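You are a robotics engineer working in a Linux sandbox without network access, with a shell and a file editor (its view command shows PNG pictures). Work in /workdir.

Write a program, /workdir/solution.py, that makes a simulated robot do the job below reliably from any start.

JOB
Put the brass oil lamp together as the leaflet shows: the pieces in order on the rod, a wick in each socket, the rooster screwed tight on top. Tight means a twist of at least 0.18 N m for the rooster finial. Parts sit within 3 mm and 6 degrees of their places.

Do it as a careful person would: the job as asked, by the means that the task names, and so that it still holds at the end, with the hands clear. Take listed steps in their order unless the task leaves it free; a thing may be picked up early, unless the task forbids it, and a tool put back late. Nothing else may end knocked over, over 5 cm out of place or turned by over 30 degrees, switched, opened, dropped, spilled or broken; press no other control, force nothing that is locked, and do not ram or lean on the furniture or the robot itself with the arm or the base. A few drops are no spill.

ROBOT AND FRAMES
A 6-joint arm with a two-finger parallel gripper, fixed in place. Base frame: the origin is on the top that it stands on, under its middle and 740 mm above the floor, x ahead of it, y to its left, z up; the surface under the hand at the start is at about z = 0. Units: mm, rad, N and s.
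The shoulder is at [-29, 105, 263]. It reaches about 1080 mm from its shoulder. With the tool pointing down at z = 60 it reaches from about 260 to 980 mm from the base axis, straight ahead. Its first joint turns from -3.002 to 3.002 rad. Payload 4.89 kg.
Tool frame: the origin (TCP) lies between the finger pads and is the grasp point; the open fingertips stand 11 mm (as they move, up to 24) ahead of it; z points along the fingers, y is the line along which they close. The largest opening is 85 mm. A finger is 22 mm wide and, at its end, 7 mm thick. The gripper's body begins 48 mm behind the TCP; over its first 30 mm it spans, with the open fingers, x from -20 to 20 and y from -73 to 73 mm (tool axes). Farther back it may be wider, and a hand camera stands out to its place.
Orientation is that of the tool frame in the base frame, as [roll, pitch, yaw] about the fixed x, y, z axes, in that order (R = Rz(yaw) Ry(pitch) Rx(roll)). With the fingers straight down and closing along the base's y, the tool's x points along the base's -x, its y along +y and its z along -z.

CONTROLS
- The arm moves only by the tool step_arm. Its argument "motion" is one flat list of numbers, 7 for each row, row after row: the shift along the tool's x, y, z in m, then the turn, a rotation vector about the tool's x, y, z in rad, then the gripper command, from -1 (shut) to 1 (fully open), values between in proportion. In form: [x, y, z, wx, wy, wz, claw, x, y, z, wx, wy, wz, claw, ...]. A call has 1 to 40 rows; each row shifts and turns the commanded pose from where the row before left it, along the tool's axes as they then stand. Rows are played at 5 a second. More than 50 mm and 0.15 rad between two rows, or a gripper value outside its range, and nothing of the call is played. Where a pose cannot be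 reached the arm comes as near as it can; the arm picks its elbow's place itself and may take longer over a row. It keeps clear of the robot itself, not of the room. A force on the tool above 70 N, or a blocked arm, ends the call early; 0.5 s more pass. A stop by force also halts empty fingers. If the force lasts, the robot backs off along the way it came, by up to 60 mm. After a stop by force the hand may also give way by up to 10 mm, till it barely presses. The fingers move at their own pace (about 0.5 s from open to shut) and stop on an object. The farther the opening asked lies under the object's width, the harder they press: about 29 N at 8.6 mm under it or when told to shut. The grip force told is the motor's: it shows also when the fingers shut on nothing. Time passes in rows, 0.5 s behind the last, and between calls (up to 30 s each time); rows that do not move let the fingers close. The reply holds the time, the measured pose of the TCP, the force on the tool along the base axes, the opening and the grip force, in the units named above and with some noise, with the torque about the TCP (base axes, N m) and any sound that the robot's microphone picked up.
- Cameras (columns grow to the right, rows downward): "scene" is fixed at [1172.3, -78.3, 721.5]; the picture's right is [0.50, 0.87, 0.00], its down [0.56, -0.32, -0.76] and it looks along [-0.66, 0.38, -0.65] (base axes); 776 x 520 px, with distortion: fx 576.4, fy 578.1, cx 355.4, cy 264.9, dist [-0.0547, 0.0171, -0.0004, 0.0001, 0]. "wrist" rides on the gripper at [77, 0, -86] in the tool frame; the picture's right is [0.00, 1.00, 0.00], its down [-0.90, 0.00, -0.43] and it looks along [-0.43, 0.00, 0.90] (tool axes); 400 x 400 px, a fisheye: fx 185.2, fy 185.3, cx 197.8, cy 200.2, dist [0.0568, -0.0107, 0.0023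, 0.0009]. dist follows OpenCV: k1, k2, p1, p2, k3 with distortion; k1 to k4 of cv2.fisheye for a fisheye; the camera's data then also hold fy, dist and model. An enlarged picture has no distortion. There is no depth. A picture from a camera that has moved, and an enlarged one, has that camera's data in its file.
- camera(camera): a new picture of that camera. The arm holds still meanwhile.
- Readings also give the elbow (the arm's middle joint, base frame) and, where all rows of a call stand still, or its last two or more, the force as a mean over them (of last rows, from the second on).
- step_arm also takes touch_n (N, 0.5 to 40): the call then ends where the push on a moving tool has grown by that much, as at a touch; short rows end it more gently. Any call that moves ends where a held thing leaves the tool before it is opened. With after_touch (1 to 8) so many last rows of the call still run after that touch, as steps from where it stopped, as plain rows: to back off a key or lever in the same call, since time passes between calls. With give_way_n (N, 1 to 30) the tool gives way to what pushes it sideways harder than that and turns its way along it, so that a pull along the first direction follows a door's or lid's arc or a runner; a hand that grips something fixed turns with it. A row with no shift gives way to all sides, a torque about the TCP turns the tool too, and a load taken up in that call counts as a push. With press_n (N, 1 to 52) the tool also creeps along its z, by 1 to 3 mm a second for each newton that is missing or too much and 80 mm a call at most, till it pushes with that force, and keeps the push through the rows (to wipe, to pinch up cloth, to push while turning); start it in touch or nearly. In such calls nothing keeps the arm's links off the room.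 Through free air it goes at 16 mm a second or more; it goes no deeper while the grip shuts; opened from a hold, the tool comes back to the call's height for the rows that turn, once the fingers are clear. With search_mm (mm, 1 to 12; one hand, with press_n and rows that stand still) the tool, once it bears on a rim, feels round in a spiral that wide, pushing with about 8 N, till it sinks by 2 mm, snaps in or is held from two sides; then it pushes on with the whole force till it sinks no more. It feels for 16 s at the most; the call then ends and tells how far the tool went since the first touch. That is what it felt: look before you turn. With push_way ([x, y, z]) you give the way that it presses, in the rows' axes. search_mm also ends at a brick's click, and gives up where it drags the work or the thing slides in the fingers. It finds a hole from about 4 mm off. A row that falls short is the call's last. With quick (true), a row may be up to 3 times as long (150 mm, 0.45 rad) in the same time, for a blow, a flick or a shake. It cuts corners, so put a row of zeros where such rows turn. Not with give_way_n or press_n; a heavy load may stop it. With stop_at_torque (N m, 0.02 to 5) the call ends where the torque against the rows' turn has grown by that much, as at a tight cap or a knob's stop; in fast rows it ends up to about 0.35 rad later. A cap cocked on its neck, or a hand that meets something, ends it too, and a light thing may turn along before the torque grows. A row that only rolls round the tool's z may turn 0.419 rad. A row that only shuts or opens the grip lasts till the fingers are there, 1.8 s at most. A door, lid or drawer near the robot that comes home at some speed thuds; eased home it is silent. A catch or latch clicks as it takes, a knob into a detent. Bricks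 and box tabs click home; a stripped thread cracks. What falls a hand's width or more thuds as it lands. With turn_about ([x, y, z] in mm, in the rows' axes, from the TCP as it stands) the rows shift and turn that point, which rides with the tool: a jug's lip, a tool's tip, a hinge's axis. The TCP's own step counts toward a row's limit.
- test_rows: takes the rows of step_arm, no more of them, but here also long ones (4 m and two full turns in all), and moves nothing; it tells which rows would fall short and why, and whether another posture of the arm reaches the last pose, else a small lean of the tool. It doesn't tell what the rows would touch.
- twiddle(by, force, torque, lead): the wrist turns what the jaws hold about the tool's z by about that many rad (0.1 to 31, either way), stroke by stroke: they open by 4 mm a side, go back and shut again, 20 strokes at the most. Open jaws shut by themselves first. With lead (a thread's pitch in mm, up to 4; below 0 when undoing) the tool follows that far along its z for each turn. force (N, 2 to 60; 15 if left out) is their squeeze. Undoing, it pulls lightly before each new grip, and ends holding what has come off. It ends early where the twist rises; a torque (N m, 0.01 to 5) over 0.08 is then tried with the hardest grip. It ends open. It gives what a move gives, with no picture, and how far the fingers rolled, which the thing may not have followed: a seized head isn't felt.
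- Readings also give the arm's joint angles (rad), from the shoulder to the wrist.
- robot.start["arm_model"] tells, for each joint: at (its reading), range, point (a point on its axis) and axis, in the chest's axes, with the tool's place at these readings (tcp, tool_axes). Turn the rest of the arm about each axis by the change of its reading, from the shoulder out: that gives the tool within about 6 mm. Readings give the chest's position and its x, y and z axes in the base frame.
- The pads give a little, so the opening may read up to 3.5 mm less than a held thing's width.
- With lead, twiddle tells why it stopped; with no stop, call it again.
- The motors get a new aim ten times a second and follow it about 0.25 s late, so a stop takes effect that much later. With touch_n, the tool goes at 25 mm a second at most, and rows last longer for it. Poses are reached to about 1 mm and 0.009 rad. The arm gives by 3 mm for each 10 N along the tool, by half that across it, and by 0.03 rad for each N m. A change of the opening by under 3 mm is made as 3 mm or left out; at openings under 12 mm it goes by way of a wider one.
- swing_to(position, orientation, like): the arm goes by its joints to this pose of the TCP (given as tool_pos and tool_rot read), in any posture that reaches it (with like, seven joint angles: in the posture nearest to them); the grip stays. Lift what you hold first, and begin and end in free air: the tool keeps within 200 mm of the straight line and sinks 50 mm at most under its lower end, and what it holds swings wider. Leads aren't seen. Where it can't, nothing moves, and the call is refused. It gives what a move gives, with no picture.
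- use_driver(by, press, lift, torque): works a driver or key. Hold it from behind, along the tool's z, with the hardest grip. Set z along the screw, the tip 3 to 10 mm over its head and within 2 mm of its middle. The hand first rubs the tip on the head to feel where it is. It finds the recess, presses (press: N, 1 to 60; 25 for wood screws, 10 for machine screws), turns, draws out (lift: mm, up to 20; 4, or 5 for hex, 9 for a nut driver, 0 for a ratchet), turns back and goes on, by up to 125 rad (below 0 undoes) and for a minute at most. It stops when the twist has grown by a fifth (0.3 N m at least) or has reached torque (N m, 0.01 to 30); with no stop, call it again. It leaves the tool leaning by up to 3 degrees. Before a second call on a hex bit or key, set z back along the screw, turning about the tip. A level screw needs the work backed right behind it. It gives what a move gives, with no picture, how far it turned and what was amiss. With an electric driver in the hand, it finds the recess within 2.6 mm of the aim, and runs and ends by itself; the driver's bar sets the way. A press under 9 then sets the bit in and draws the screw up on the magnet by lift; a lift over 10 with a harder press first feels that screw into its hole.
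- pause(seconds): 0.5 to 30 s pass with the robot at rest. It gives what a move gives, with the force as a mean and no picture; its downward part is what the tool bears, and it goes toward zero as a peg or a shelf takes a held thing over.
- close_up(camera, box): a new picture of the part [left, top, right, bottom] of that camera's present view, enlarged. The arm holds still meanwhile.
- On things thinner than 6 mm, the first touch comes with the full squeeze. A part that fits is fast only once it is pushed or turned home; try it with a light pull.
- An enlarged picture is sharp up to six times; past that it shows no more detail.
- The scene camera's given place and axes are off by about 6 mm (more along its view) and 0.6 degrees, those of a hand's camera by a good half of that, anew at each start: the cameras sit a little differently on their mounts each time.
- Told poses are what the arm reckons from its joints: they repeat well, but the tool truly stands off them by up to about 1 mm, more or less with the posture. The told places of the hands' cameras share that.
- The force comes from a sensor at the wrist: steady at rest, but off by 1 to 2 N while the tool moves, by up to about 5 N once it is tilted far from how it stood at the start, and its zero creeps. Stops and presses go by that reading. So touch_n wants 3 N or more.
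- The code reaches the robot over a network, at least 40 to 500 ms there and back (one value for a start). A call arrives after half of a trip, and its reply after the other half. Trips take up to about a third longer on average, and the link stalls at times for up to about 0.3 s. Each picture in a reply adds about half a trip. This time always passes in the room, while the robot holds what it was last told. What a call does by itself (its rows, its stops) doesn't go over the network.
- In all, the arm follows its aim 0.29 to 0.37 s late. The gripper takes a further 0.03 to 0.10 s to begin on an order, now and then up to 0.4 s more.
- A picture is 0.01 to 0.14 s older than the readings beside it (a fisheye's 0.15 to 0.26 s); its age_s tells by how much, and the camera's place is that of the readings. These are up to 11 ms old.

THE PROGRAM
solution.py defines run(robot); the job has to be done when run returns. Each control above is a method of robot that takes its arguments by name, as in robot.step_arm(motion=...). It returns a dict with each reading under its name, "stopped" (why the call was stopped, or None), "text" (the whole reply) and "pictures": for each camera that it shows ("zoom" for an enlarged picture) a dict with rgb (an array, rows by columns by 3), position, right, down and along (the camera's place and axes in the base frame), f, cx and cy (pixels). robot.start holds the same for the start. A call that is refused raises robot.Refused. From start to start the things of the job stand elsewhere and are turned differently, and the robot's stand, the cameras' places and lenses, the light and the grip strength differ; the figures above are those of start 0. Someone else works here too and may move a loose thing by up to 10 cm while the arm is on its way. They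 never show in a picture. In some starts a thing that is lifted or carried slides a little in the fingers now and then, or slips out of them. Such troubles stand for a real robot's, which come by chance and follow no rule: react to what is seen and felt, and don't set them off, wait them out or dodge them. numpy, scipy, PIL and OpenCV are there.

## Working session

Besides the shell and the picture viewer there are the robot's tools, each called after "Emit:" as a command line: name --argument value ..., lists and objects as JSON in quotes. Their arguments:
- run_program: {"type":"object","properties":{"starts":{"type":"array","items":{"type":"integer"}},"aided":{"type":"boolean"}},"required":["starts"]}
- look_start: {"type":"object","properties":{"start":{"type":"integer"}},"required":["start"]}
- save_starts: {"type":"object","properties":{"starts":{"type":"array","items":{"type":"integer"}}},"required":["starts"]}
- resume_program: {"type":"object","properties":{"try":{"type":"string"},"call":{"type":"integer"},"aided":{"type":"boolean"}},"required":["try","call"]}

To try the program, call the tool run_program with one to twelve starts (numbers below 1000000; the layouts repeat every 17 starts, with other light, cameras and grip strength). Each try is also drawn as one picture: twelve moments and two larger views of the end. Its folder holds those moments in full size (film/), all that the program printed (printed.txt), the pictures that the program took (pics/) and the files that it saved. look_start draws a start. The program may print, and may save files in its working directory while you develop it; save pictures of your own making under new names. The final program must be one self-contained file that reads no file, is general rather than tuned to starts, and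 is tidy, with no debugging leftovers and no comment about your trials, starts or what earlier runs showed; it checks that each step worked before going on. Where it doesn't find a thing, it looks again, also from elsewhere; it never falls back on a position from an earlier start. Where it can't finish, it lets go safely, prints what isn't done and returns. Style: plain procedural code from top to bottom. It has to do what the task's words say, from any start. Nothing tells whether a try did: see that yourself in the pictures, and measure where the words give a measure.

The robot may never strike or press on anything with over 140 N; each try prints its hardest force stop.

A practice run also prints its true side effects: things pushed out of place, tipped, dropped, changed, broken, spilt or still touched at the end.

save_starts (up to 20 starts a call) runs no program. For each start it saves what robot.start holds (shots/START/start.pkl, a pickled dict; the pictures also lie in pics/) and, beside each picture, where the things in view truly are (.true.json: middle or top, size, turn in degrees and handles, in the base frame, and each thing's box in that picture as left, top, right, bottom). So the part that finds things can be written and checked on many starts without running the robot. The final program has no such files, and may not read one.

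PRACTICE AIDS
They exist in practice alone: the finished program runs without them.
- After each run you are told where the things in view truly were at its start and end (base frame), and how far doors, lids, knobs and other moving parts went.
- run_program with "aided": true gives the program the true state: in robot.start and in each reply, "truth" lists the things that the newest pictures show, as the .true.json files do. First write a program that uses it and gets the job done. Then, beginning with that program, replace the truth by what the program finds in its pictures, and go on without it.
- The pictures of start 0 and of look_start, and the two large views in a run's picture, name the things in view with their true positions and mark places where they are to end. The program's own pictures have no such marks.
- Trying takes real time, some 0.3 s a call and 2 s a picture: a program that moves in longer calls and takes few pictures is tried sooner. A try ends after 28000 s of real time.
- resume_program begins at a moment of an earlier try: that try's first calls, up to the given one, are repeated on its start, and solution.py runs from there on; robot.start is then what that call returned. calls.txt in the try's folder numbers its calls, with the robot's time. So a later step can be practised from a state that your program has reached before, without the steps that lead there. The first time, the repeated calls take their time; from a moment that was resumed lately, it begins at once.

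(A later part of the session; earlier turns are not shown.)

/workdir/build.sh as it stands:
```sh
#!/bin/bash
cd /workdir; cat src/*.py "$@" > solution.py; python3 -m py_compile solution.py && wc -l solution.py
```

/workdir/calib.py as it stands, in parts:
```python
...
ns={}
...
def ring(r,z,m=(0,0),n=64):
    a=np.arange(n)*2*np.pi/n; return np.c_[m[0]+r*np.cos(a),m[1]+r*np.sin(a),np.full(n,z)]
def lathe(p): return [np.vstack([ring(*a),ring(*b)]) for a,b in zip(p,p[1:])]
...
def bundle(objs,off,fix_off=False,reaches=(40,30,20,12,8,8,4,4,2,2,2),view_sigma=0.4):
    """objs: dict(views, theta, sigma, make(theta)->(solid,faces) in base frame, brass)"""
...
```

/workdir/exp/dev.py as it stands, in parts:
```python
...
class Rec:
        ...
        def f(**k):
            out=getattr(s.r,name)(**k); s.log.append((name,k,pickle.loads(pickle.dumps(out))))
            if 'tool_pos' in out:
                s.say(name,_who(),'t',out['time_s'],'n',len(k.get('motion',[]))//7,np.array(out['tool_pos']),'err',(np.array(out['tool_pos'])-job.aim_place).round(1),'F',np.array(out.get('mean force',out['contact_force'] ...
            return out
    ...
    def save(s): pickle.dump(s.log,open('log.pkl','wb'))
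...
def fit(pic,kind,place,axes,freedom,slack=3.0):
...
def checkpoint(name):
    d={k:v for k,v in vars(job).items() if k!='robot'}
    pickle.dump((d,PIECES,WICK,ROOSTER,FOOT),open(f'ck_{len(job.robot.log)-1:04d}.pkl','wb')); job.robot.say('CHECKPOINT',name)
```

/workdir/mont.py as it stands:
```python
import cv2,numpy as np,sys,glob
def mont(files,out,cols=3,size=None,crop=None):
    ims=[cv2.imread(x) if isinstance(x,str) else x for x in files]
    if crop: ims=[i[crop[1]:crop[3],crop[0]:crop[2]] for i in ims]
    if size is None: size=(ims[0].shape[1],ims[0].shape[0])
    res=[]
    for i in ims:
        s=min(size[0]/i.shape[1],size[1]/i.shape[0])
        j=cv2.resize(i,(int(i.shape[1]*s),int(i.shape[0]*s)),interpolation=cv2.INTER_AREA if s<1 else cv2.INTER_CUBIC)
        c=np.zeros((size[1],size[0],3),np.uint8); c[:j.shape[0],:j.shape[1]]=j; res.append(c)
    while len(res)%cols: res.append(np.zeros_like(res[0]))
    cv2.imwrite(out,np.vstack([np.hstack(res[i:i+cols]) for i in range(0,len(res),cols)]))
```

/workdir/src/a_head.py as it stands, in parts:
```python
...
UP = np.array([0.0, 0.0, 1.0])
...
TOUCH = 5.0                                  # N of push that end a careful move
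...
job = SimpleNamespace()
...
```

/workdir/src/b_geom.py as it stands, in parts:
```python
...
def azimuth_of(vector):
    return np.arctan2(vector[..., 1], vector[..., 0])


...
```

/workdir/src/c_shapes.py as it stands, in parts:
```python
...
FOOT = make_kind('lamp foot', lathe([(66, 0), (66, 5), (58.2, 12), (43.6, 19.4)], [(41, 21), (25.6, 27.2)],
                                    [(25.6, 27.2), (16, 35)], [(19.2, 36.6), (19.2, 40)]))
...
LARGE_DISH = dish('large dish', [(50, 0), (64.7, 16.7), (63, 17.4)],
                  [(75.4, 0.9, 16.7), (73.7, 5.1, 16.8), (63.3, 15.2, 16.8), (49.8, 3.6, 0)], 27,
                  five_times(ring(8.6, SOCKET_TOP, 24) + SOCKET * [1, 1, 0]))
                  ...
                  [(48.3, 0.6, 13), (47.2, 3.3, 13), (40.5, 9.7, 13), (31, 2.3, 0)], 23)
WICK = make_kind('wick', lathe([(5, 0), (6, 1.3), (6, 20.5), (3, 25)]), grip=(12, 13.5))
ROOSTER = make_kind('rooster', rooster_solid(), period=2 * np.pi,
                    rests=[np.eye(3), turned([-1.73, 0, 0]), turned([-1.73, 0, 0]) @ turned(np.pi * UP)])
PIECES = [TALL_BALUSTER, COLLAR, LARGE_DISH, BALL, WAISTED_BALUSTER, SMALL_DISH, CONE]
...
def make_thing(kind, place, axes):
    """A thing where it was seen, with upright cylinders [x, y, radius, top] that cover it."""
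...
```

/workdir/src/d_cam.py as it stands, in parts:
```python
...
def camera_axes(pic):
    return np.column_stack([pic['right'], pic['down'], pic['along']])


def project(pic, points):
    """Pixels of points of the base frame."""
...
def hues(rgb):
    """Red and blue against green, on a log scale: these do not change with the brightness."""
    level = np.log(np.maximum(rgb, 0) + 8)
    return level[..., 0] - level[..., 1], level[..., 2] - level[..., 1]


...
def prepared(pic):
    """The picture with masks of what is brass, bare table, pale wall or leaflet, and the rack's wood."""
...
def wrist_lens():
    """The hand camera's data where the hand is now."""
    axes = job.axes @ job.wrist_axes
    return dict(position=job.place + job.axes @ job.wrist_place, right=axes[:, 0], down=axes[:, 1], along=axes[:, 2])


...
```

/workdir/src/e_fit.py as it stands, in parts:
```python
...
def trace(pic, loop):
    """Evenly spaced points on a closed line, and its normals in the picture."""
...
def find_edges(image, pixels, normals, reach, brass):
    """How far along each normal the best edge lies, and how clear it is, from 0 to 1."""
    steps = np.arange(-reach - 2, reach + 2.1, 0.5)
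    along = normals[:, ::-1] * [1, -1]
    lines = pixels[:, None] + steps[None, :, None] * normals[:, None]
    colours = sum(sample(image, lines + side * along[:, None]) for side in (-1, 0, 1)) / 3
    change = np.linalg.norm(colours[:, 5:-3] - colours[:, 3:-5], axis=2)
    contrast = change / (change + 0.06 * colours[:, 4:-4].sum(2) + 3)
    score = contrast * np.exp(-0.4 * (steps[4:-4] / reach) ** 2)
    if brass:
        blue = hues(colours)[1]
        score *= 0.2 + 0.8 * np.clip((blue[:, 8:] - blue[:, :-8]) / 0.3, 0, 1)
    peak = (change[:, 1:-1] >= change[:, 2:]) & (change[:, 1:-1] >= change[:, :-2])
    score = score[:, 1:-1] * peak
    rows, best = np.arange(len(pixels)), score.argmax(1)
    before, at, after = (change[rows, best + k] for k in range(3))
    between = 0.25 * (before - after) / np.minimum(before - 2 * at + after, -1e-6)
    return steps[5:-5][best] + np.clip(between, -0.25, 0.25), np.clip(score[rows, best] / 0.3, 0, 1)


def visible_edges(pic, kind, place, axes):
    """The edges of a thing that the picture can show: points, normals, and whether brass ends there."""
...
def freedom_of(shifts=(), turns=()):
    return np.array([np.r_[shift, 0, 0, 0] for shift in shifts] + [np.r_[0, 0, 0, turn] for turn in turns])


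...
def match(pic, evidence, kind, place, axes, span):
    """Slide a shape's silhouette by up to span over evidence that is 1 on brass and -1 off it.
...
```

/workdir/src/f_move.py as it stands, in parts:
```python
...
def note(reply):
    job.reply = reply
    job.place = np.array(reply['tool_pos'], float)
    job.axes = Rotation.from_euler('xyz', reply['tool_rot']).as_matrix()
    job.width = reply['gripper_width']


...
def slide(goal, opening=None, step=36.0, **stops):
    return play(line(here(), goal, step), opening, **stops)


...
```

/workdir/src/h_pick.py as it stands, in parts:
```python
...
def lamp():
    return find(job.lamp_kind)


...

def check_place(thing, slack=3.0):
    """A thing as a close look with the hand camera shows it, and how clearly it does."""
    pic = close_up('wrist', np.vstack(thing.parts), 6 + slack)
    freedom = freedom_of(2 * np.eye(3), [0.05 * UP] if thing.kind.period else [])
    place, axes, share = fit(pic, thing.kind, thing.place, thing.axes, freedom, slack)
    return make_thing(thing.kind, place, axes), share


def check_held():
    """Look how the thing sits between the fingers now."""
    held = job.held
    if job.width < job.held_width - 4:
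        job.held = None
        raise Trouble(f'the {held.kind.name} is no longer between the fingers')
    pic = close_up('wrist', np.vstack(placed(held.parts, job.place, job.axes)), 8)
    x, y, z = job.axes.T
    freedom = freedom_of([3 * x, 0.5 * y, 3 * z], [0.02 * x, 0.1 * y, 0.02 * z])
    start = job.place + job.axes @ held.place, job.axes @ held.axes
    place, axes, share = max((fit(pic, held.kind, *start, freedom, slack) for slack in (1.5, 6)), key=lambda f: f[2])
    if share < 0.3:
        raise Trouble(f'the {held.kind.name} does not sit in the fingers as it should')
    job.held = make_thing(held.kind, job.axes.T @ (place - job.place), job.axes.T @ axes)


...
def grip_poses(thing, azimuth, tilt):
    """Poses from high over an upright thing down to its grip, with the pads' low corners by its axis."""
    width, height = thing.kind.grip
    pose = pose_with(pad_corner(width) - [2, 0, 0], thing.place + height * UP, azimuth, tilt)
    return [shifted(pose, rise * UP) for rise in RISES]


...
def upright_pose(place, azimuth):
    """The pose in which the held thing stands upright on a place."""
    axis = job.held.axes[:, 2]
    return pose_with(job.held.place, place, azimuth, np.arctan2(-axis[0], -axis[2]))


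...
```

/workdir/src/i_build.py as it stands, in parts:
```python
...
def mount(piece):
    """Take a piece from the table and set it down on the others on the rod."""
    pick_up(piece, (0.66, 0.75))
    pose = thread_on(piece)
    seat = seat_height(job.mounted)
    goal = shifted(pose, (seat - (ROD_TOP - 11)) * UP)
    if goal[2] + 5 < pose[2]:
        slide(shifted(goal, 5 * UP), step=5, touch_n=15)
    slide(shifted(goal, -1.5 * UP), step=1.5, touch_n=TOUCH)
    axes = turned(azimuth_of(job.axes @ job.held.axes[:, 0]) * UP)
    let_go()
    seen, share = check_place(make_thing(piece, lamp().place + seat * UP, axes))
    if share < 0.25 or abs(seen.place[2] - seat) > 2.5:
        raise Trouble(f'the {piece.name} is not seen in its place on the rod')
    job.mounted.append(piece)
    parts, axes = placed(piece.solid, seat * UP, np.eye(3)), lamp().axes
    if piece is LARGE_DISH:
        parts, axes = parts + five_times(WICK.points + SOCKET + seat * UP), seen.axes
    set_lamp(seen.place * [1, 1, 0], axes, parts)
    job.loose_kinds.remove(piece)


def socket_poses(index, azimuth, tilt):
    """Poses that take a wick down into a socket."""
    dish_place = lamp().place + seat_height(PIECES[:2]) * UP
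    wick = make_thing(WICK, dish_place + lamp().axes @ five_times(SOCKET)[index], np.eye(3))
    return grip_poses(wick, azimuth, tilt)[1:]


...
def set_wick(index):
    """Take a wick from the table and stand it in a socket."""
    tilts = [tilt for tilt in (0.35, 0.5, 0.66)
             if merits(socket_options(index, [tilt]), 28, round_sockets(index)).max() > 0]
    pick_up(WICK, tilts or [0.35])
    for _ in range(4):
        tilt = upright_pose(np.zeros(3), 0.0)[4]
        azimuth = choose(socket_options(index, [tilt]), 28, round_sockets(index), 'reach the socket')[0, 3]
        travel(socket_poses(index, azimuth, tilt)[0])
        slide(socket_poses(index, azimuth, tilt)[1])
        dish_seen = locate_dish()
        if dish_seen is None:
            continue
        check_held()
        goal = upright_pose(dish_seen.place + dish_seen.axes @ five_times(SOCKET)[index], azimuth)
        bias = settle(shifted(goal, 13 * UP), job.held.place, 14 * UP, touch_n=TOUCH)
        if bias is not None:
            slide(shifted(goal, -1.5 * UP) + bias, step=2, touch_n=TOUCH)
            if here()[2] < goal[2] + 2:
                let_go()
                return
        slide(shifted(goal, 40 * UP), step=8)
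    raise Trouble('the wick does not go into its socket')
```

View /workdir/v/a.png

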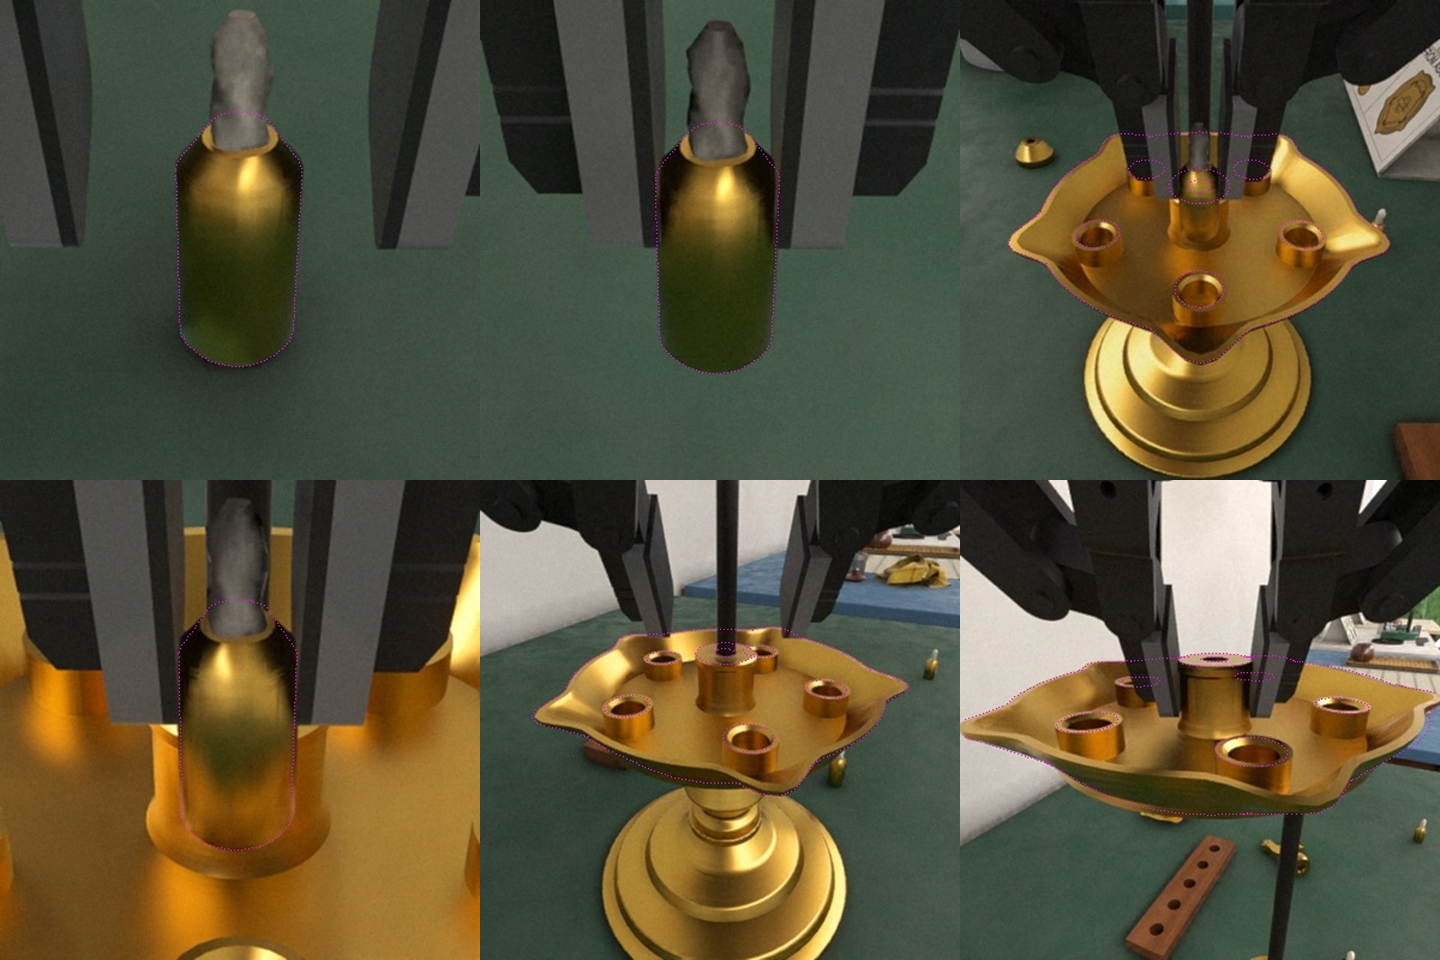

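```bash
cd /workdir; cat calib.py; tail -25 cal6.py
```

```text
import sys,pickle,numpy as np,cv2,glob
ns={}
exec(''.join(open(f).read() for f in sorted(glob.glob('/workdir/src/*.py'))),ns)
globals().update(ns)
from mont import mont
np.set_printoptions(precision=2,suppress=True,linewidth=170)
_pr=ns['project']; ns['project']=lambda pic,P:_pr(pic,P[...,:3])
def ring(r,z,m=(0,0),n=64):
    a=np.arange(n)*2*np.pi/n; return np.c_[m[0]+r*np.cos(a),m[1]+r*np.sin(a),np.full(n,z)]
def lathe(p): return [np.vstack([ring(*a),ring(*b)]) for a,b in zip(p,p[1:])]
def cam(v,off):
    p=dict(v['pic']); Rm=v['R']; D=Rm@turned(off[3:])@Rm.T
    p['position']=p['position']+Rm@off[:3]
    for k in ('right','down','along'): p[k]=D@p[k]
    return p
def draw(pic,lines,scale=1):
    im=cv2.resize(np.ascontiguousarray(pic['rgb'][...,::-1]),None,fx=scale,fy=scale,interpolation=cv2.INTER_CUBIC)
    for P in lines:
        for u,v in (project(pic,P[:,:3])+0.5)*scale-0.5:
            if 0<=u<im.shape[1]-1 and 0<=v<im.shape[0]-1: im[int(round(v)),int(round(u))]=(255,0,255)
    return im
def bundle(objs,off,fix_off=False,reaches=(40,30,20,12,8,8,4,4,2,2,2),view_sigma=0.4):
    """objs: dict(views, theta, sigma, make(theta)->(solid,faces) in base frame, brass)"""
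    nv=sum(len(o['views']) for o in objs); n=6+3*nv+sum(len(o['theta']) for o in objs)
    x=np.r_[off,np.zeros(3*nv),np.concatenate([o['theta'] for o in objs])].astype(float); x0=x.copy()
    sig=np.r_[[5,5,5,.01,.01,.01] if not fix_off else [1e-6]*6,[view_sigma]*(3*nv),np.concatenate([o['sigma'] for o in objs])]
    for reach in reaches:
        H=np.diag(1/sig**2); g=-(x-x0)/sig**2; iv=6; it=6+3*nv; ims=[]; res=[]
        for o in objs:
            m=len(o['theta']); th=x[it:it+m]; base=o['make'](th)
            pert=[o['make'](th+np.eye(m)[k]*1e-3) for k in range(m)]
            layers=[[np.hstack([base[l][j]]+[(p[l][j]-base[l][j])/1e-3 for p in pert]) for j in range(len(base[l]))] for l in range(len(base))]
            for v in o['views']:
                pic=cam(v,x[:6]); pic['position']=pic['position']+x[iv:iv+3]; img=smooth(pic,0.6); lines=[]; rr=[]
                for l,parts in enumerate(layers):
                    if not len(parts): continue
                    if l and o.get('flat',True) and pic['position'][2]-parts[0][0,2]<12: continue
                    P,N=ns['outline'](pic,parts) if l==0 else (np.vstack(c) for c in zip(*(ns['trace'](pic,q) for q in parts)))
                    k=in_picture(pic,project(pic,P[:,:3]),3); P,N=P[k],N[k]
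                    if not len(P): continue
                    lines.append(P); px=project(pic,P[:,:3]); r,w=find_edges(img,px,N,reach if l==0 or not len(layers[0]) else min(reach,6),l==0 and o.get('brass',True))
                    if l and reach>8 and len(layers[0]): continue
                    d=lambda q:((q-px)*N).sum(1)/1e-3
                    J=np.zeros((len(P),n))
                    for k in range(m): J[:,it+k]=d(project(pic,P[:,:3]+1e-3*P[:,3+3*k:6+3*k]))
                    for k in range(3): J[:,iv+k]=d(project(pic,P[:,:3]-1e-3*np.eye(3)[k]))
                    for k in range(6):
                        e=1e-3 if k<3 else 1e-5
                        p2=cam(v,x[:6]+e*np.eye(6)[k]); p2['position']=p2['position']+x[iv:iv+3]; J[:,k]=d(project(p2,P[:,:3]))*1e-3/e
                    w=0.3*w/(1+(r/(reach/2))**2)**2; H+=J.T@(J*w[:,None]); g+=J.T@(w*r); rr.append(r)
                ims.append(draw(pic,lines)); iv+=3; res.append(np.mean(abs(np.concatenate(rr))<1))
            o['fit']=th; it+=m
        x+=np.linalg.solve(H,g)
    return x[:6],x[6:6+3*nv].reshape(-1,3),ims,np.array(res)
def local(v,off):
    p=cam(v,off); R=v['R']; p['position']=R.T@(p['position']-v['pos'])
    for k in ('right','down','along'): p[k]=R.T@p[k]
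    return p
def model(t,w,i):
    thick,rub,dy,ln,near,far,dzr=t[:7]; dz=t[7+i]; dh=t[11+i]; half=w/2+dh; tip=fingertip_reach(w)+dz
    box=lambda s,y0,xs,dz:np.array([(x,s*(half+y)+dy,tip-z+dz) for x in xs for y,z in ((y0,0),(thick,0),(thick,ln),(y0,ln))])
    segs=[]
    for s in (-1,1):
        g=box(s,rub,(near,),0); segs+=[(g[k],g[(k+1)%4]) for k in range(4)]
        b=box(s,0,(far,-far),dzr); segs+=[(b[0],b[4]),(b[4],b[7])]
    return segs
P=[local(v,off) for v in V[:5]]
def pts(t,i):
    S=model(t,V[i]['width'],i); u=np.linspace(.1,.9,12)[:,None]
    return np.vstack([a+(b-a)*u for a,b in S]),np.vstack([np.tile(b-a,(12,1)) for a,b in S])
t=np.array([7.2,2,0,35,11,9.5,0,-2.5,-2.5,-2.5,-2.5,0,0,0,0])
for reach in (10,8,6,4,3,3,2,2):
    D=[]
    for i in range(4):
        X,T=pts(t,i); px=project(P[i],X); d=project(P[i],X+T*1e-3)-px; N=d[:,::-1]*[1,-1]/np.linalg.norm(d,axis=1)[:,None]
        r,w=find_edges(smooth(P[i],0.6),px,N,reach,False); w*=in_picture(P[i],px,4); D.append((px+N*r[:,None],N,w))
    f=lambda t:np.concatenate([((project(P[i],pts(t,i)[0])-D[i][0])*D[i][1]).sum(1)*D[i][2] for i in range(4)]+[(t[11:]-t[11:].mean())/0.05])
    s=least_squares(f,t,loss='soft_l1',f_scale=reach/4); t=s.x; print(t,np.median(abs(s.fun)))
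print(s.fun[:-4].reshape(4,12,12).mean(2).round(2))
```

```bash
cd /workdir; cat > cal7.py <<'E'
from calib import *
ns['smooth']=lambda pic,s: cv2.GaussianBlur(pic['rgb'].astype('f4'),(0,0),s)
import calib; calib.smooth=ns['smooth']
def views(run,ids):
    L=pickle.load(open(f'runs/{run}/log.pkl','rb')); V=[]; 
    w=L[0][2]['pictures']['wrist']; R0=Rotation.from_euler('xyz',L[0][2]['tool_rot']).as_matrix(); A=R0.T@camera_axes(w)
    for i in ids:
        p=L[i][2]['pictures']['zoom']; V.append(dict(pic=p,R=camera_axes(p)@A.T))
    return V
off=np.r_[2.46,-0.04,3.62,np.array([0.21,0,-0.23])/57.3]
if __name__=='__main__':
    V=views('011_start16',[108,115])
    def make(t):
        x,y,rb,hb,hs,rt,ht,r=t; c=np.array([x,y,0])
        return [p+c for p in lathe([(rb,0),(r,hb),(r,hs),(rt,ht)])],[ring(rt,ht)+c]
    o=dict(views=V,theta=[540.8,738.8,5,1.3,20.5,3.5,24,6],sigma=[2,2,.5,.5,2,1,2,.02],make=make)
    r=bundle([o],off,True,reaches=(12,8,8,6,4,4,2,2,2),view_sigma=0.2); print(o['fit'],r[1],r[3])
    mont([i[::-1,::-1] for i in r[2]],'v/a.png',2,(500,500))
E
python cal7.py
```

```text
[540.94 738.99   4.91   1.39  21.14   3.53  24.24   6.  ] [[-0.02  0.02  0.01]
 [ 0.02 -0.02 -0.04]] [0.69 0.87]
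```

View /workdir/v/a.png

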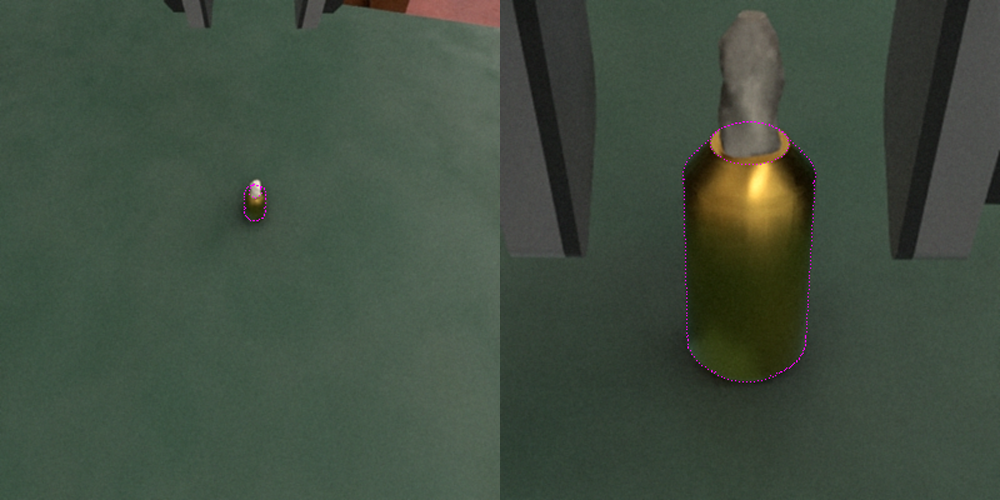

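```bash
cd /workdir; python - <<'E'
p='src/c_shapes.py'; s=open(p).read()
s=s.replace("""lathe([(5, 0), (6, 1.3), (6, 20.5), (3, 25)]), grip""","""lathe([(4.9, 0), (6, 1.4), (6, 21.1), (3.5, 24.1)]), [ring(3.5, 24.1)], grip""")
open(p,'w').write(s)
p='src/h_pick.py'; s=open(p).read()
s=s.replace("""    place, axes, share = max((fit(pic, held.kind, *start, freedom, slack) for slack in (1.5, 6)), key=lambda f: f[2])
""","""    place, axes, share = fit(pic, held.kind, *start, 0.05 * freedom, 0.7)
    slid = max((fit(pic, held.kind, *start, freedom, slack) for slack in (2, 6)), key=lambda found: found[2])
    if slid[2] > share + 0.06:
        place, axes, share = slid
""")
open(p,'w').write(s)
p='src/i_build.py'; s=open(p).read()
s=s.replace("return grip_poses(wick, azimuth, tilt)[1:]","return grip_poses(wick, azimuth, tilt)")
s=s.replace("""        slide(socket_poses(index, azimuth, tilt)[1])
""","""        check_held()
        slide(socket_poses(index, azimuth, tilt)[2])
""").replace("""            continue
        check_held()
        goal = upright_pose(dish_seen""","""            continue
        goal = upright_pose(dish_seen""")
open(p,'w').write(s)
E
cat >> exp/dev.py <<'E'
def restore(robot,path):
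    d=pickle.load(open(path,'rb'))[0]; K={k.name:k for k in [*PIECES,WICK,ROOSTER,FOOT]}
    kind=lambda k:K.get(k.name,k)
    def thing(t):
        n=make_thing(kind(t.kind),t.place,t.axes); n.worth=t.worth; return n
    vars(job).update(d); job.robot=robot
    job.things=[thing(t) for t in job.things]; job.held=job.held and thing(job.held)
    job.mounted=[kind(k) for k in job.mounted]; job.loose_kinds=[kind(k) for k in job.loose_kinds]; job.lamp_kind=kind(job.lamp_kind)
E
cat > exp/r2.py <<'E'
def run(robot):
    robot=Rec(robot)
    try:
        restore(robot,'/workdir/runs/011_start16/ck_0106.pkl')
        for k in range(5): checkpoint('wick'); set_wick(k); print('wick',k)
        for p in PIECES[3:]:
            checkpoint(p.name)
            mount(p); print('mounted',p.name,job.reply['time_s'])
        checkpoint('end')
    except Trouble as e: print('TROUBLE',e)
    finally: robot.save()
E
./build.sh exp/dev.py exp/r2.py; sed -n 104,108p runs/011_start16/calls.txt | cut -c1-150
```

```text
1204 solution.py
104 198.4 s step_arm
105 200.6 s step_arm
106 201.0 s close_up
107 207.1 s step_arm
108 207.4 s close_up
```

Emit:
resume_program --try "011_start16" --call 106

```text
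start 16: the program ran to its end; ended at 346 s after 77 calls; force stops 0; side effects: lamp wick2 is still touched; picture: runs/012_start16/film.png
truly, at the start (base frame, mm): oil lamp foot middle [230.0, 580.0, 119.0], turned 46.0 degrees; tall baluster middle [367.0, 461.0, 24.0], turned -143.0 degrees; flat lamp collar middle [467.0, 452.0, 7.0], turned -169.0 degrees; large oil dish middle [16.0, 379.0, 14.0], turned 25.0 degrees; ball bead middle [301.0, 342.0, 13.0], turned -28.0 degrees; waisted baluster middle [112.0, 527.0, 16.0], turned -75.0 degrees; small oil dish middle [255.0, 922.0, 12.0], turned 140.0 degrees; cone bead middle [178.0, 301.0, 10.0], turned 31.0 degrees; lamp wick middle [60.0, 599.0, 18.0], turned 139.0 degrees; lamp wick middle [42.0, 660.0, 18.0], turned 46.0 degrees; lamp wick middle [212.0, 463.0, 18.0], turned 33.0 degrees; lamp wick middle [329.0, 618.0, 18.0], turned -159.0 degrees; lamp wick middle [541.0, 739.0, 18.0], turned -142.0 degrees; rooster finial middle [363.0, 766.0, 10.0], turned 176.0 degrees; lamp leaflet middle [-258.0, 496.0, 133.0], turned 39.0 degrees
truly, at the end (base frame, mm): oil lamp foot middle [230.0, 580.0, 119.0], turned 46.0 degrees; tall baluster middle [230.0, 580.0, 64.0], turned -101.0 degrees; large oil dish middle [235.0, 577.0, 115.0], turned 64.0 degrees; ball bead middle [301.0, 342.0, 13.0], turned -28.0 degrees; waisted baluster middle [112.0, 527.0, 16.0], turned -75.0 degrees; small oil dish middle [255.0, 922.0, 12.0], turned 140.0 degrees; cone bead middle [178.0, 301.0, 10.0], turned 31.0 degrees; lamp wick middle [60.0, 599.0, 18.0], turned 139.0 degrees; lamp wick middle [210.0, 612.0, 159.0], turned -101.0 degrees; lamp wick middle [212.0, 463.0, 18.0],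 turned 33.0 degrees; lamp wick middle [329.0, 618.0, 18.0], turned -159.0 degrees; lamp wick middle [260.0, 611.0, 123.0], turned 21.0 degrees; rooster finial middle [363.0, 766.0, 10.0], turned 176.0 degrees; wick rack middle [233.0, 757.0, 7.0], turned 45.0 degrees
wick 0
TROUBLE the wick does not go into its socket
```

```bash
cd /workdir; cat > tr.sh <<'E'
#!/bin/bash
# tr.sh run from to : compact trace
awk -v a=$2 -v b=$3 '$1>=a && $1<=b' runs/$1/trace.txt | sed -e 's/step_arm //' -e 's/stopped in row \([0-9]*\): the force on the tool changed.*/TOUCH row \1/' -e 's/  */ /g' -e 's/\[ /[/g' -e 's/ \]/]/g' | grep -v "${4:-ZZZ}" | cut -c1-${5:-190}
E
chmod +x tr.sh; ./tr.sh 012_start16 12 60 'grasp<pick\|settle<grasp'
```

```text
13 fit check_held<grasp wick [541.43 737.62 23.24] d [-0.06 -0.02 -0.11] turn [0. -0.1 0.] share 0.63
13 fit check_held<grasp wick [541.52 738.02 22.85] d [0.03 0.38 -0.51] turn [-0.3 0.2 0.] share 0.77
13 fit check_held<grasp wick [541.51 738.01 22.86] d [0.02 0.37 -0.49] turn [-0.3 0.2 0.] share 0.76
14 travel<set_wick t 233.8 n 26 [259.5 609. 261.6] err [0.1 -0.4 -0.9] F [-0.2 -0.1 -0.6] T [-0.04 0.01 0.03] w 12.0 
15 fit check_held<set_wick wick [259.3 609.12 223.17] d [0.05 0.05 -0.08] turn [0.1 -0. 0.] share 0.73
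15 fit check_held<set_wick wick [258.35 608.3 221.51] d [-0.9 -0.77 -1.74] turn [4.1 -3.2 0.2] share 0.7
15 fit check_held<set_wick wick [258.09 608. 221.39] d [-1.15 -1.07 -1.86] turn [1.9 -1.2 0.1] share 0.59
16 set_wick<run t 236.5 n 5 [259.3 609.2 176.9] err [-0.1 -0.2 -0.6] F [-0.1 0.3 -0.6] T [0.01 -0.01 0.03] w 12.0 
17 fit check_place<locate_dish large dish [229.81 580.87 101.19] d [0.72 1.54 0.19] turn [0. 0. 0.3] share 0.61
18 settle<set_wick t 238.9 n 3 [259.2 610.4 169.5] err [-0.6 -0.8 -0.4] F [-0.2 0.2 -0.3] T [0. -0.03 0.04] w 12.0 
19 settle<set_wick t 240.6 n 3 [260. 611.6 162.7] err [-0.2 -0.4 0.1] F [-0.1 0.2 -0.2] T [-0.02 -0.01 0.04] w 12.0 
20 settle<set_wick t 242.2 n 3 [259.4 611.7 157.9] err [-0.5 0.1 -0.] F [-0.2 0.2 -0.3] T [0. 0. 0.04] w 12.0 
21 settle<set_wick t 243.8 n 3 [260.4 610.5 155.8] err [0.3 -0.7 -0.2] F [-0.6 0.3 -0.1] T [-0.07 -0.08 0.06] w 12.0 
22 set_wick<run t 246.5 n 10 [259.9 611.6 143.7] err [0.6 -0.3 2.1] F [-0.5 0. 1.4] T [-0.02 -0.02 0.03] w 12.0 TOUCH row 9
23 grip<let_go t 248.1 n 2 [259.9 611.6 143.7] err [0. 0. 0.] F [-0.4 0.1 0.2] T [0.01 0. 0.02] w 24.0 
24 let_go<set_wick t 250.4 n 6 [271.3 622.1 185.4] err [0.2 -0.3 -0.5] F [-0.2 -0.2 -0.5] T [0.02 0. 0.02] w 24.0 
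24 CHECKPOINT wick
25 travel<inspect t 257.6 n 30 [40.7 659.8 157.8] err [0.3 0. -0.7] F [-0.1 -0.1 0.4] T [0.02 0.01 0.02] w 28.0 
26 rec wrist wick [59.2 599.3 11.6] 0.48
26 rec wrist wick [41.8 660.5 11.6] 0.55
27 travel<grasp t 259.9 n 3 [41.6 660.9 157.5] err [-0.2 0.4 -1.] F [-0.2 -0.2 0.2] T [0.03 -0.05 0.] w 28.0 
33 fit check_place<grasp wick [42.22 659.96 0.3] d [0.44 -0.57 0.3] turn [0. 0. 0.] share 0.77
35 grip<grasp t 275.5 n 2 [41.7 660.5 38.6] err [-0.2 0.4 -1.1] F [-0.6 -0.3 0.5] T [0.04 -0.11 -0.01] w 12.0 
37 fit check_held<grasp wick [42.17 658.87 20.92] d [-0. -0.14 -0.17] turn [0. -0. 0.] share 0.34
37 fit check_held<grasp wick [42.11 658.33 21.25] d [-0.07 -0.68 0.17] turn [0.2 -0.1 -0.1] share 0.72
37 fit check_held<grasp wick [42.11 658.33 21.25] d [-0.07 -0.68 0.17] turn [0.2 -0.1 -0.] share 0.71
38 travel<set_wick t 284.6 n 27 [209.8 618.3 261.6] err [-0.5 -0.7 -0.9] F [0. 0.2 -0.1] T [-0.06 0. -0.01] w 12.0 
39 fit check_held<set_wick wick [209.11 619.67 223.43] d [-0.04 0.05 -0.07] turn [0. -0. -0.] share 0.72
39 fit check_held<set_wick wick [209.09 619.67 223.42] d [-0.06 0.06 -0.08] turn [0.1 -0. -0.1] share 0.72
39 fit check_held<set_wick wick [209.09 619.67 223.42] d [-0.06 0.06 -0.08] turn [0.1 -0. -0.] share 0.72
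40 set_wick<run t 287.4 n 5 [209.9 618.8 177.] err [-0.4 -0.2 -0.5] F [-0. 0.1 -0.4] T [0.01 -0.01 0.01] w 12.0 
41 fit check_place<locate_dish large dish [229.39 578.95 98.78] d [-0.42 -1.92 -2.22] turn [0. 0. -0.1] share 0.49
42 settle<set_wick t 289.8 n 3 [210.2 615.1 166.6] err [-0.4 -0.5 -0.5] F [-0.1 -0.1 0.2] T [0.01 0.02 0.01] w 12.0 
43 settle<set_wick t 291.4 n 3 [210.1 615.9 159.5] err [-0.6 -0.2 -0.4] F [-0.1 -0.1 0.3] T [0.03 0.01 0.01] w 12.0 
44 settle<set_wick t 293.0 n 3 [211.1 614.9 155.3] err [0.1 -0.9 -0.3] F [-0.1 -0.2 0.2] T [0.03 0. 0.02] w 12.0 
45 settle<set_wick t 294.6 n 3 [210.1 615.8 152.9] err [-0.1 -0.6 -0.5] F [0. -0.2 0.3] T [0.06 0.03 0.02] w 12.0 
46 set_wick<run t 296.3 n 9 [209.9 616.3 149.7] err [-0.6 0.1 10.7] F [0. 0. -0.3] T [-0.02 -0.01 -0.01] w 12.0 TOUCH row 4
47 set_wick<run t 298.5 n 6 [211. 614.9 180.2] err [0.4 -0.7 0.1] F [-0. -0.2 -0.5] T [-0.03 0. 0.] w 12.0 
48 travel<set_wick t 300.5 n 5 [211. 616.1 262.6] err [1. -1. 0.1] F [-0.1 -0.4 -0.2] T [-0.01 0.02 -0.01] w 12.0 
49 fit check_held<set_wick wick [209.84 617.09 224.39] d [-0.03 0.02 -0.07] turn [-0.1 -0. 0.] share 0.6
49 fit check_held<set_wick wick [209.63 617.14 224.56] d [-0.25 0.07 0.1] turn [-0.7 0.4 -0.] share 0.7
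49 fit check_held<set_wick wick [209.63 617.15 224.56] d [-0.25 0.07 0.11] turn [-0.7 0.4 -0.] share 0.7
50 set_wick<run t 303.1 n 5 [210.3 616.2 177.4] err [0.3 -0.9 -0.1] F [-0. 0.1 -0.4] T [0. -0.03 0.02] w 12.0 
51 fit check_place<locate_dish large dish [229.4 576.56 98.79] d [0.01 -2.39 -2.21] turn [0. 0. 1.6] share 0.52
52 settle<set_wick t 305.5 n 3 [210.3 611.5 167.2] err [0.4 -0.9 0.2] F [-0. -0.1 0.1] T [0.03 -0.04 0.02] w 12.0 
53 settle<set_wick t 307.3 n 3 [209.5 612.9 159.4] err [-0.1 -0.4 0.4] F [-0.1 0.2 0.1] T [-0.02 -0.01 0.01] w 12.0 
54 settle<set_wick t 308.9 n 3 [210.5 611.9 155.3] err [0.4 -0.9 0.6] F [-0.3 0.1 0.1] T [-0.04 -0.03 0.01] w 12.0 
55 settle<set_wick t 310.4 n 3 [209.5 613. 152.8] err [-0.1 -0.4 0.4] F [0. 0.1 1.3] T [-0.01 0. -0.01] w 12.0 
56 set_wick<run t 312.1 n 10 [209.6 613. 152.4] err [-0.5 0.2 14.3] F [0.5 0.3 1.4] T [0. 0.01 0.] w 12.0 TOUCH row 4
57 set_wick<run t 314.3 n 6 [210.3 611.8 179.4] err [0.4 -0.6 -0.6] F [-0.4 -0.5 -0.6] T [0.02 -0.1 0.02] w 12.0 
58 travel<set_wick t 316.3 n 5 [209.8 612.9 261.6] err [0.8 -1.1 -0.9] F [-0.1 -0.3 -0.1] T [0. -0.01 -0.01] w 12.0 
59 fit check_held<set_wick wick [208.43 614.68 223.24] d [-0.03 0.02 -0.05] turn [-0.2 -0.1 0.] share 0.53
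59 fit check_held<set_wick wick [208.69 614.09 223.37] d [0.23 -0.57 0.08] turn [-1.8 -0.8 0.] share 0.71
59 fit check_held<set_wick wick [208.67 614.1 223.39] d [0.22 -0.56 0.11] turn [-1.9 -0.8 0.] share 0.71
60 set_wick<run t 318.9 n 5 [209.2 613.2 177.2] err [0.2 -0.8 -0.3] F [-0. 0.1 -0.5] T [0.02 0. 0.01] w 12.0 
```

```bash
cd /workdir; python -c "
from mont import *
d='runs/012_start16/'
mont([d+'fit_0017_5.jpg',d+'fit_0041_5.jpg'],'v/a.png',2,(720,720))"
```

```text
(no output)
```

View /workdir/v/a.png

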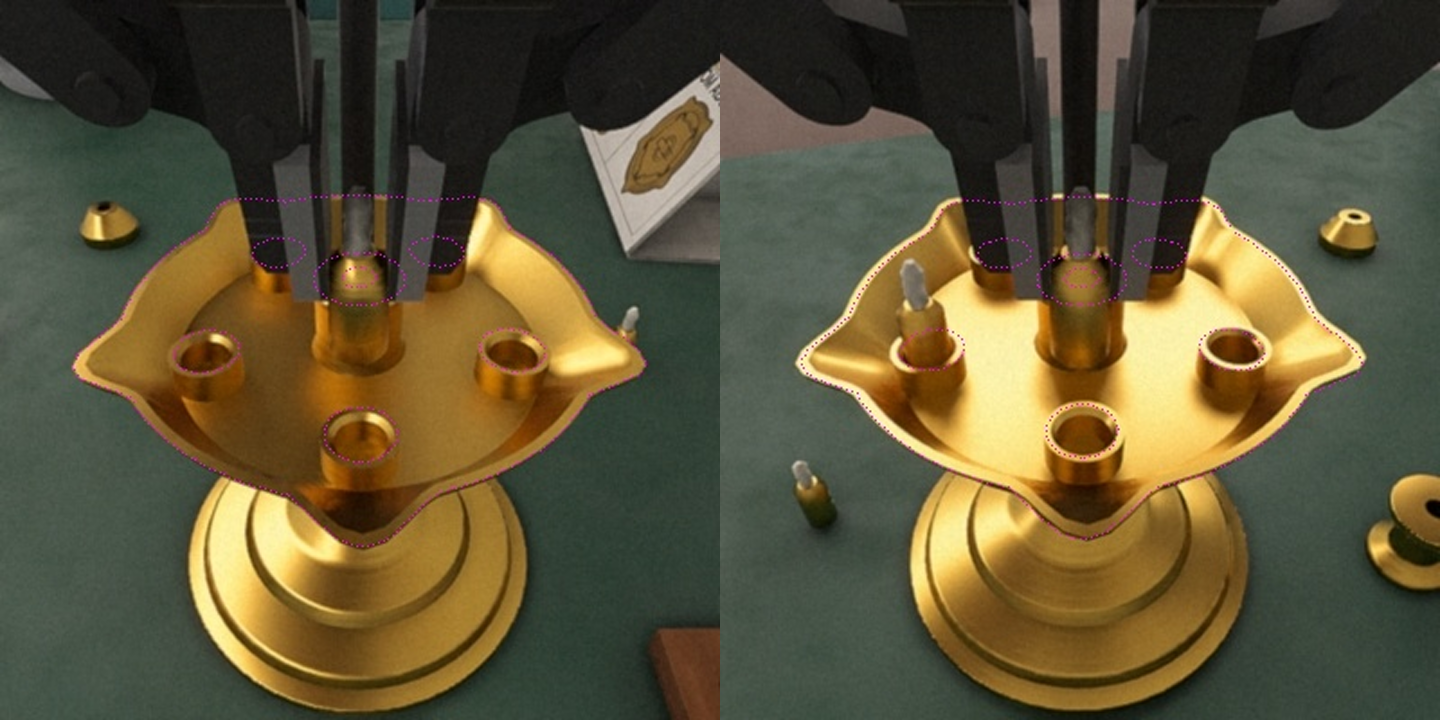

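```bash
cd /workdir; cat > rp.py <<'E'
# replay helpers
import pickle,sys,glob
from t3 import *
from mont import mont
np.set_printoptions(precision=2,suppress=True,linewidth=200)
class Log:
    def __init__(s,run,ck=None):
        s.L=pickle.load(open(f'runs/{run}/log.pkl','rb'))
        cks=sorted(glob.glob(f'runs/{run}/ck_*.pkl')); s.d=pickle.load(open(ck or cks[0],'rb'))[0]; vars(job).update(s.d)
    def pic(s,i):
        k,o=s.L[i][1:]
        for j in range(i,-1,-1):
            if 'tool_pos' in s.L[j][2]: note(s.L[j][2]); break
        pic=dict(o['pictures']['zoom'])
        if k['camera']=='wrist':
            job.axes = Rotation.from_matrix(camera_axes(pic) @ job.told_axes.T).as_matrix()
            job.place = pic['position'] - job.axes @ job.told_place; pic.update(wrist_lens())
        else: pic['position']=pic['position']+job.scene_shift
        return dict(prepared(pic),camera=k['camera'])
def show(pic,kind,place,axes):
    im=np.ascontiguousarray(pic['rgb'][...,::-1]).copy()
    for P,N,b in visible_edges(pic,kind,place,axes):
        for u,v in project(pic,P).round().astype(int): im[v,u]=(255,0,255)
    return im[::-1,::-1] if pic['camera']=='wrist' else im
E
python - <<'E'
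from rp import *
g=Log('012_start16'); p=g.pic(41); im=p['rgb'][::-1,::-1]
print(im[150,72:92].tolist()); print(im[198,40:56].tolist());print(im[143,178:240:6].tolist())
E
```

```text
[[89, 99, 89], [88, 100, 88], [88, 98, 88], [88, 98, 87], [84, 94, 82], [83, 95, 80], [85, 98, 84], [88, 99, 83], [88, 95, 75], [95, 96, 66], [140, 132, 88], [209, 196, 134], [245, 229, 152], [250, 231, 148], [252, 232, 148], [243, 221, 140], [205, 178, 100], [161, 128, 57], [149, 113, 45], [154, 116, 48]]
[[88, 94, 78], [89, 92, 73], [100, 101, 71], [168, 165, 119], [235, 227, 168], [247, 237, 169], [251, 238, 168], [253, 238, 166], [255, 237, 164], [242, 216, 140], [209, 173, 90], [214, 169, 78], [233, 188, 89], [244, 200, 102], [254, 215, 115], [255, 224, 123]]
[[33, 28, 24], [44, 34, 21], [79, 56, 15], [100, 85, 57], [91, 77, 54], [131, 102, 53], [35, 24, 6], [30, 26, 20], [73, 69, 61], [70, 68, 60], [71, 69, 62]]
```

```bash
cd /workdir; cat > t6.py <<'E'
from rp import *
g=Log('012_start16'); ax=g.d['things'][-1].axes
lamp0=[t for t in g.d['things'] if t.kind.name=='lamp'][0]
for i in (17,41,51,61):
    p=g.pic(i); r=fit(p,LARGE_DISH,np.array([229,579.3,101]),lamp0.axes,freedom_of([[2,0,0],[0,2,0],[0,0,2]],[0.05*UP]),5); print(i,r[0],azimuth_of(r[1][:,0])*57.3,r[2])
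g=Log('011_start16')
import re
for l in open('runs/011_start16/trace.txt'):
    m=re.match(r'(\d+)\s+fit check_place<\w+ ([a-z ]+) \[(.*?)\].*share (.*)',l)
    if m and 'dish' not in m[2]:
        k=[k for k in [*PIECES,WICK] if k.name==m[2]][0]; P=np.array(m[3].split(),float); p=g.pic(int(m[1]))
        r=fit(p,k,P+[1,1,0],np.eye(3),freedom_of(2*np.eye(3)),3); print(m[1],m[2],P,m[4],r[0],round(r[2],2))
E
./build.sh; python t6.py; python - <<'E'
p='/workdir/src/e_fit.py'; s=open(p).read()
s=s.replace("""        blue = hues(colours)[1]
        score *= 0.2 + 0.8 * np.clip((blue[:, 8:] - blue[:, :-8]) / 0.3, 0, 1)
""","""        warmth = np.minimum(np.subtract(*hues(colours)), 0.55)
        score *= 0.2 + 0.8 * np.clip((warmth[:, :-8] - warmth[:, 8:]) / 0.27, 0, 1)
""")
open(p,'w').write(s)
E
./build.sh; python t6.py
```

```text
1150 solution.py
17 [229.8  580.87 101.19] 45.037174512952994 0.6146728646602878
41 [228.79 576.89  98.94] 45.76652536077811 0.5433607068847489
51 [229.4  576.57  98.8 ] 46.563239923579026 0.5244348752710584
61 [229.52 576.68  98.71] 46.64898908526489 0.5199884381232304
25 tall baluster [366.31 461.34  -0.09] 0.75 [366.32 461.35  -0.1 ] 0.75
46 tall baluster [228.4  575.93  40.93] 0.61 [228.39 575.9   40.95] 0.6
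55 flat collar [466.9  452.03  -0.15] 0.86 [466.92 452.06  -0.16] 0.86
76 flat collar [229.53 579.38  87.51] 0.69 [229.54 579.41  87.5 ] 0.69
115 wick [540.85 738.93   0.22] 0.75 [540.74 738.71   0.37] 0.83
1150 solution.py
17 [229.77 580.84 101.18] 45.05374441609226 0.6074436432091427
41 [229.13 580.15 101.13] 45.87279954287607 0.6560652267950756
51 [229.74 579.67 100.97] 46.477398990646584 0.6545600224013465
61 [229.74 579.76 100.95] 46.63582953712819 0.6289167152791965
25 tall baluster [366.31 461.34  -0.09] 0.75 [366.32 461.35  -0.1 ] 0.74
46 tall baluster [228.4  575.93  40.93] 0.61 [229.76 579.38  39.47] 0.62
55 flat collar [466.9  452.03  -0.15] 0.86 [466.99 452.1   -0.18] 0.86
76 flat collar [229.53 579.38  87.51] 0.69 [229.55 579.45  87.48] 0.65
115 wick [540.85 738.93   0.22] 0.75 [540.74 738.72   0.36] 0.82
```

```bash
cd /workdir; python - <<'E'
p='src/h_pick.py'; s=open(p).read()
s=s.replace("def check_place(thing, slack=3.0):","def check_place(thing, slack=3.0, rise=0.2):")
s=s.replace("freedom = freedom_of(2 * np.eye(3), [0.05","freedom = freedom_of(np.diag([2, 2, rise]), [0.05")
open(p,'w').write(s)
p='src/i_build.py'; s=open(p).read()
s=s.replace("lamp().place + seat * UP, axes))","lamp().place + seat * UP, axes), rise=2)")
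open(p,'w').write(s)
E
./build.sh exp/dev.py exp/r2.py
```

```text
1204 solution.py
```

Emit:
resume_program --try "011_start16" --call 106

```text
start 16: the program ran to its end; ended at 403 s after 100 calls; force stops 0; side effects: lamp wick4 is still touched; picture: runs/013_start16/film.png
truly, at the start (base frame, mm): oil lamp foot middle [230.0, 580.0, 119.0], turned 46.0 degrees; tall baluster middle [367.0, 461.0, 24.0], turned -143.0 degrees; flat lamp collar middle [467.0, 452.0, 7.0], turned -169.0 degrees; large oil dish middle [16.0, 379.0, 14.0], turned 25.0 degrees; ball bead middle [301.0, 342.0, 13.0], turned -28.0 degrees; waisted baluster middle [112.0, 527.0, 16.0], turned -75.0 degrees; small oil dish middle [255.0, 922.0, 12.0], turned 140.0 degrees; cone bead middle [178.0, 301.0, 10.0], turned 31.0 degrees; lamp wick middle [60.0, 599.0, 18.0], turned 139.0 degrees; lamp wick middle [42.0, 660.0, 18.0], turned 46.0 degrees; lamp wick middle [212.0, 463.0, 18.0], turned 33.0 degrees; lamp wick middle [329.0, 618.0, 18.0], turned -159.0 degrees; lamp wick middle [541.0, 739.0, 18.0], turned -142.0 degrees; rooster finial middle [363.0, 766.0, 10.0], turned 176.0 degrees; lamp leaflet middle [-258.0, 496.0, 133.0], turned 39.0 degrees
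truly, at the end (base frame, mm): oil lamp foot middle [230.0, 580.0, 119.0], turned 46.0 degrees; tall baluster middle [230.0, 580.0, 64.0], turned -101.0 degrees; large oil dish middle [235.0, 577.0, 115.0], turned 63.0 degrees; ball bead middle [301.0, 342.0, 13.0], turned -28.0 degrees; waisted baluster middle [112.0, 527.0, 16.0], turned -75.0 degrees; small oil dish middle [255.0, 922.0, 12.0], turned 140.0 degrees; cone bead middle [178.0, 301.0, 10.0], turned 31.0 degrees; lamp wick middle [60.0, 599.0, 18.0], turned 139.0 degrees; lamp wick middle [210.0, 618.0, 123.0], turned -117.0 degrees; lamp wick middle [212.0, 463.0, 18.0], turned 33.0 degrees; lamp wick middle [184.0, 572.0, 162.0], turned 20.0 degrees; lamp wick middle [260.0, 610.0, 123.0], turned 22.0 degrees; rooster finial middle [363.0, 766.0, 10.0], turned 176.0 degrees; wick rack middle [233.0, 757.0, 7.0], turned 45.0 degrees; lamp leaflet middle [-258.0, 496.0, 133.0], turned 39.0 degrees
wick 0
wick 1
TROUBLE the wick does not go into its socket
```

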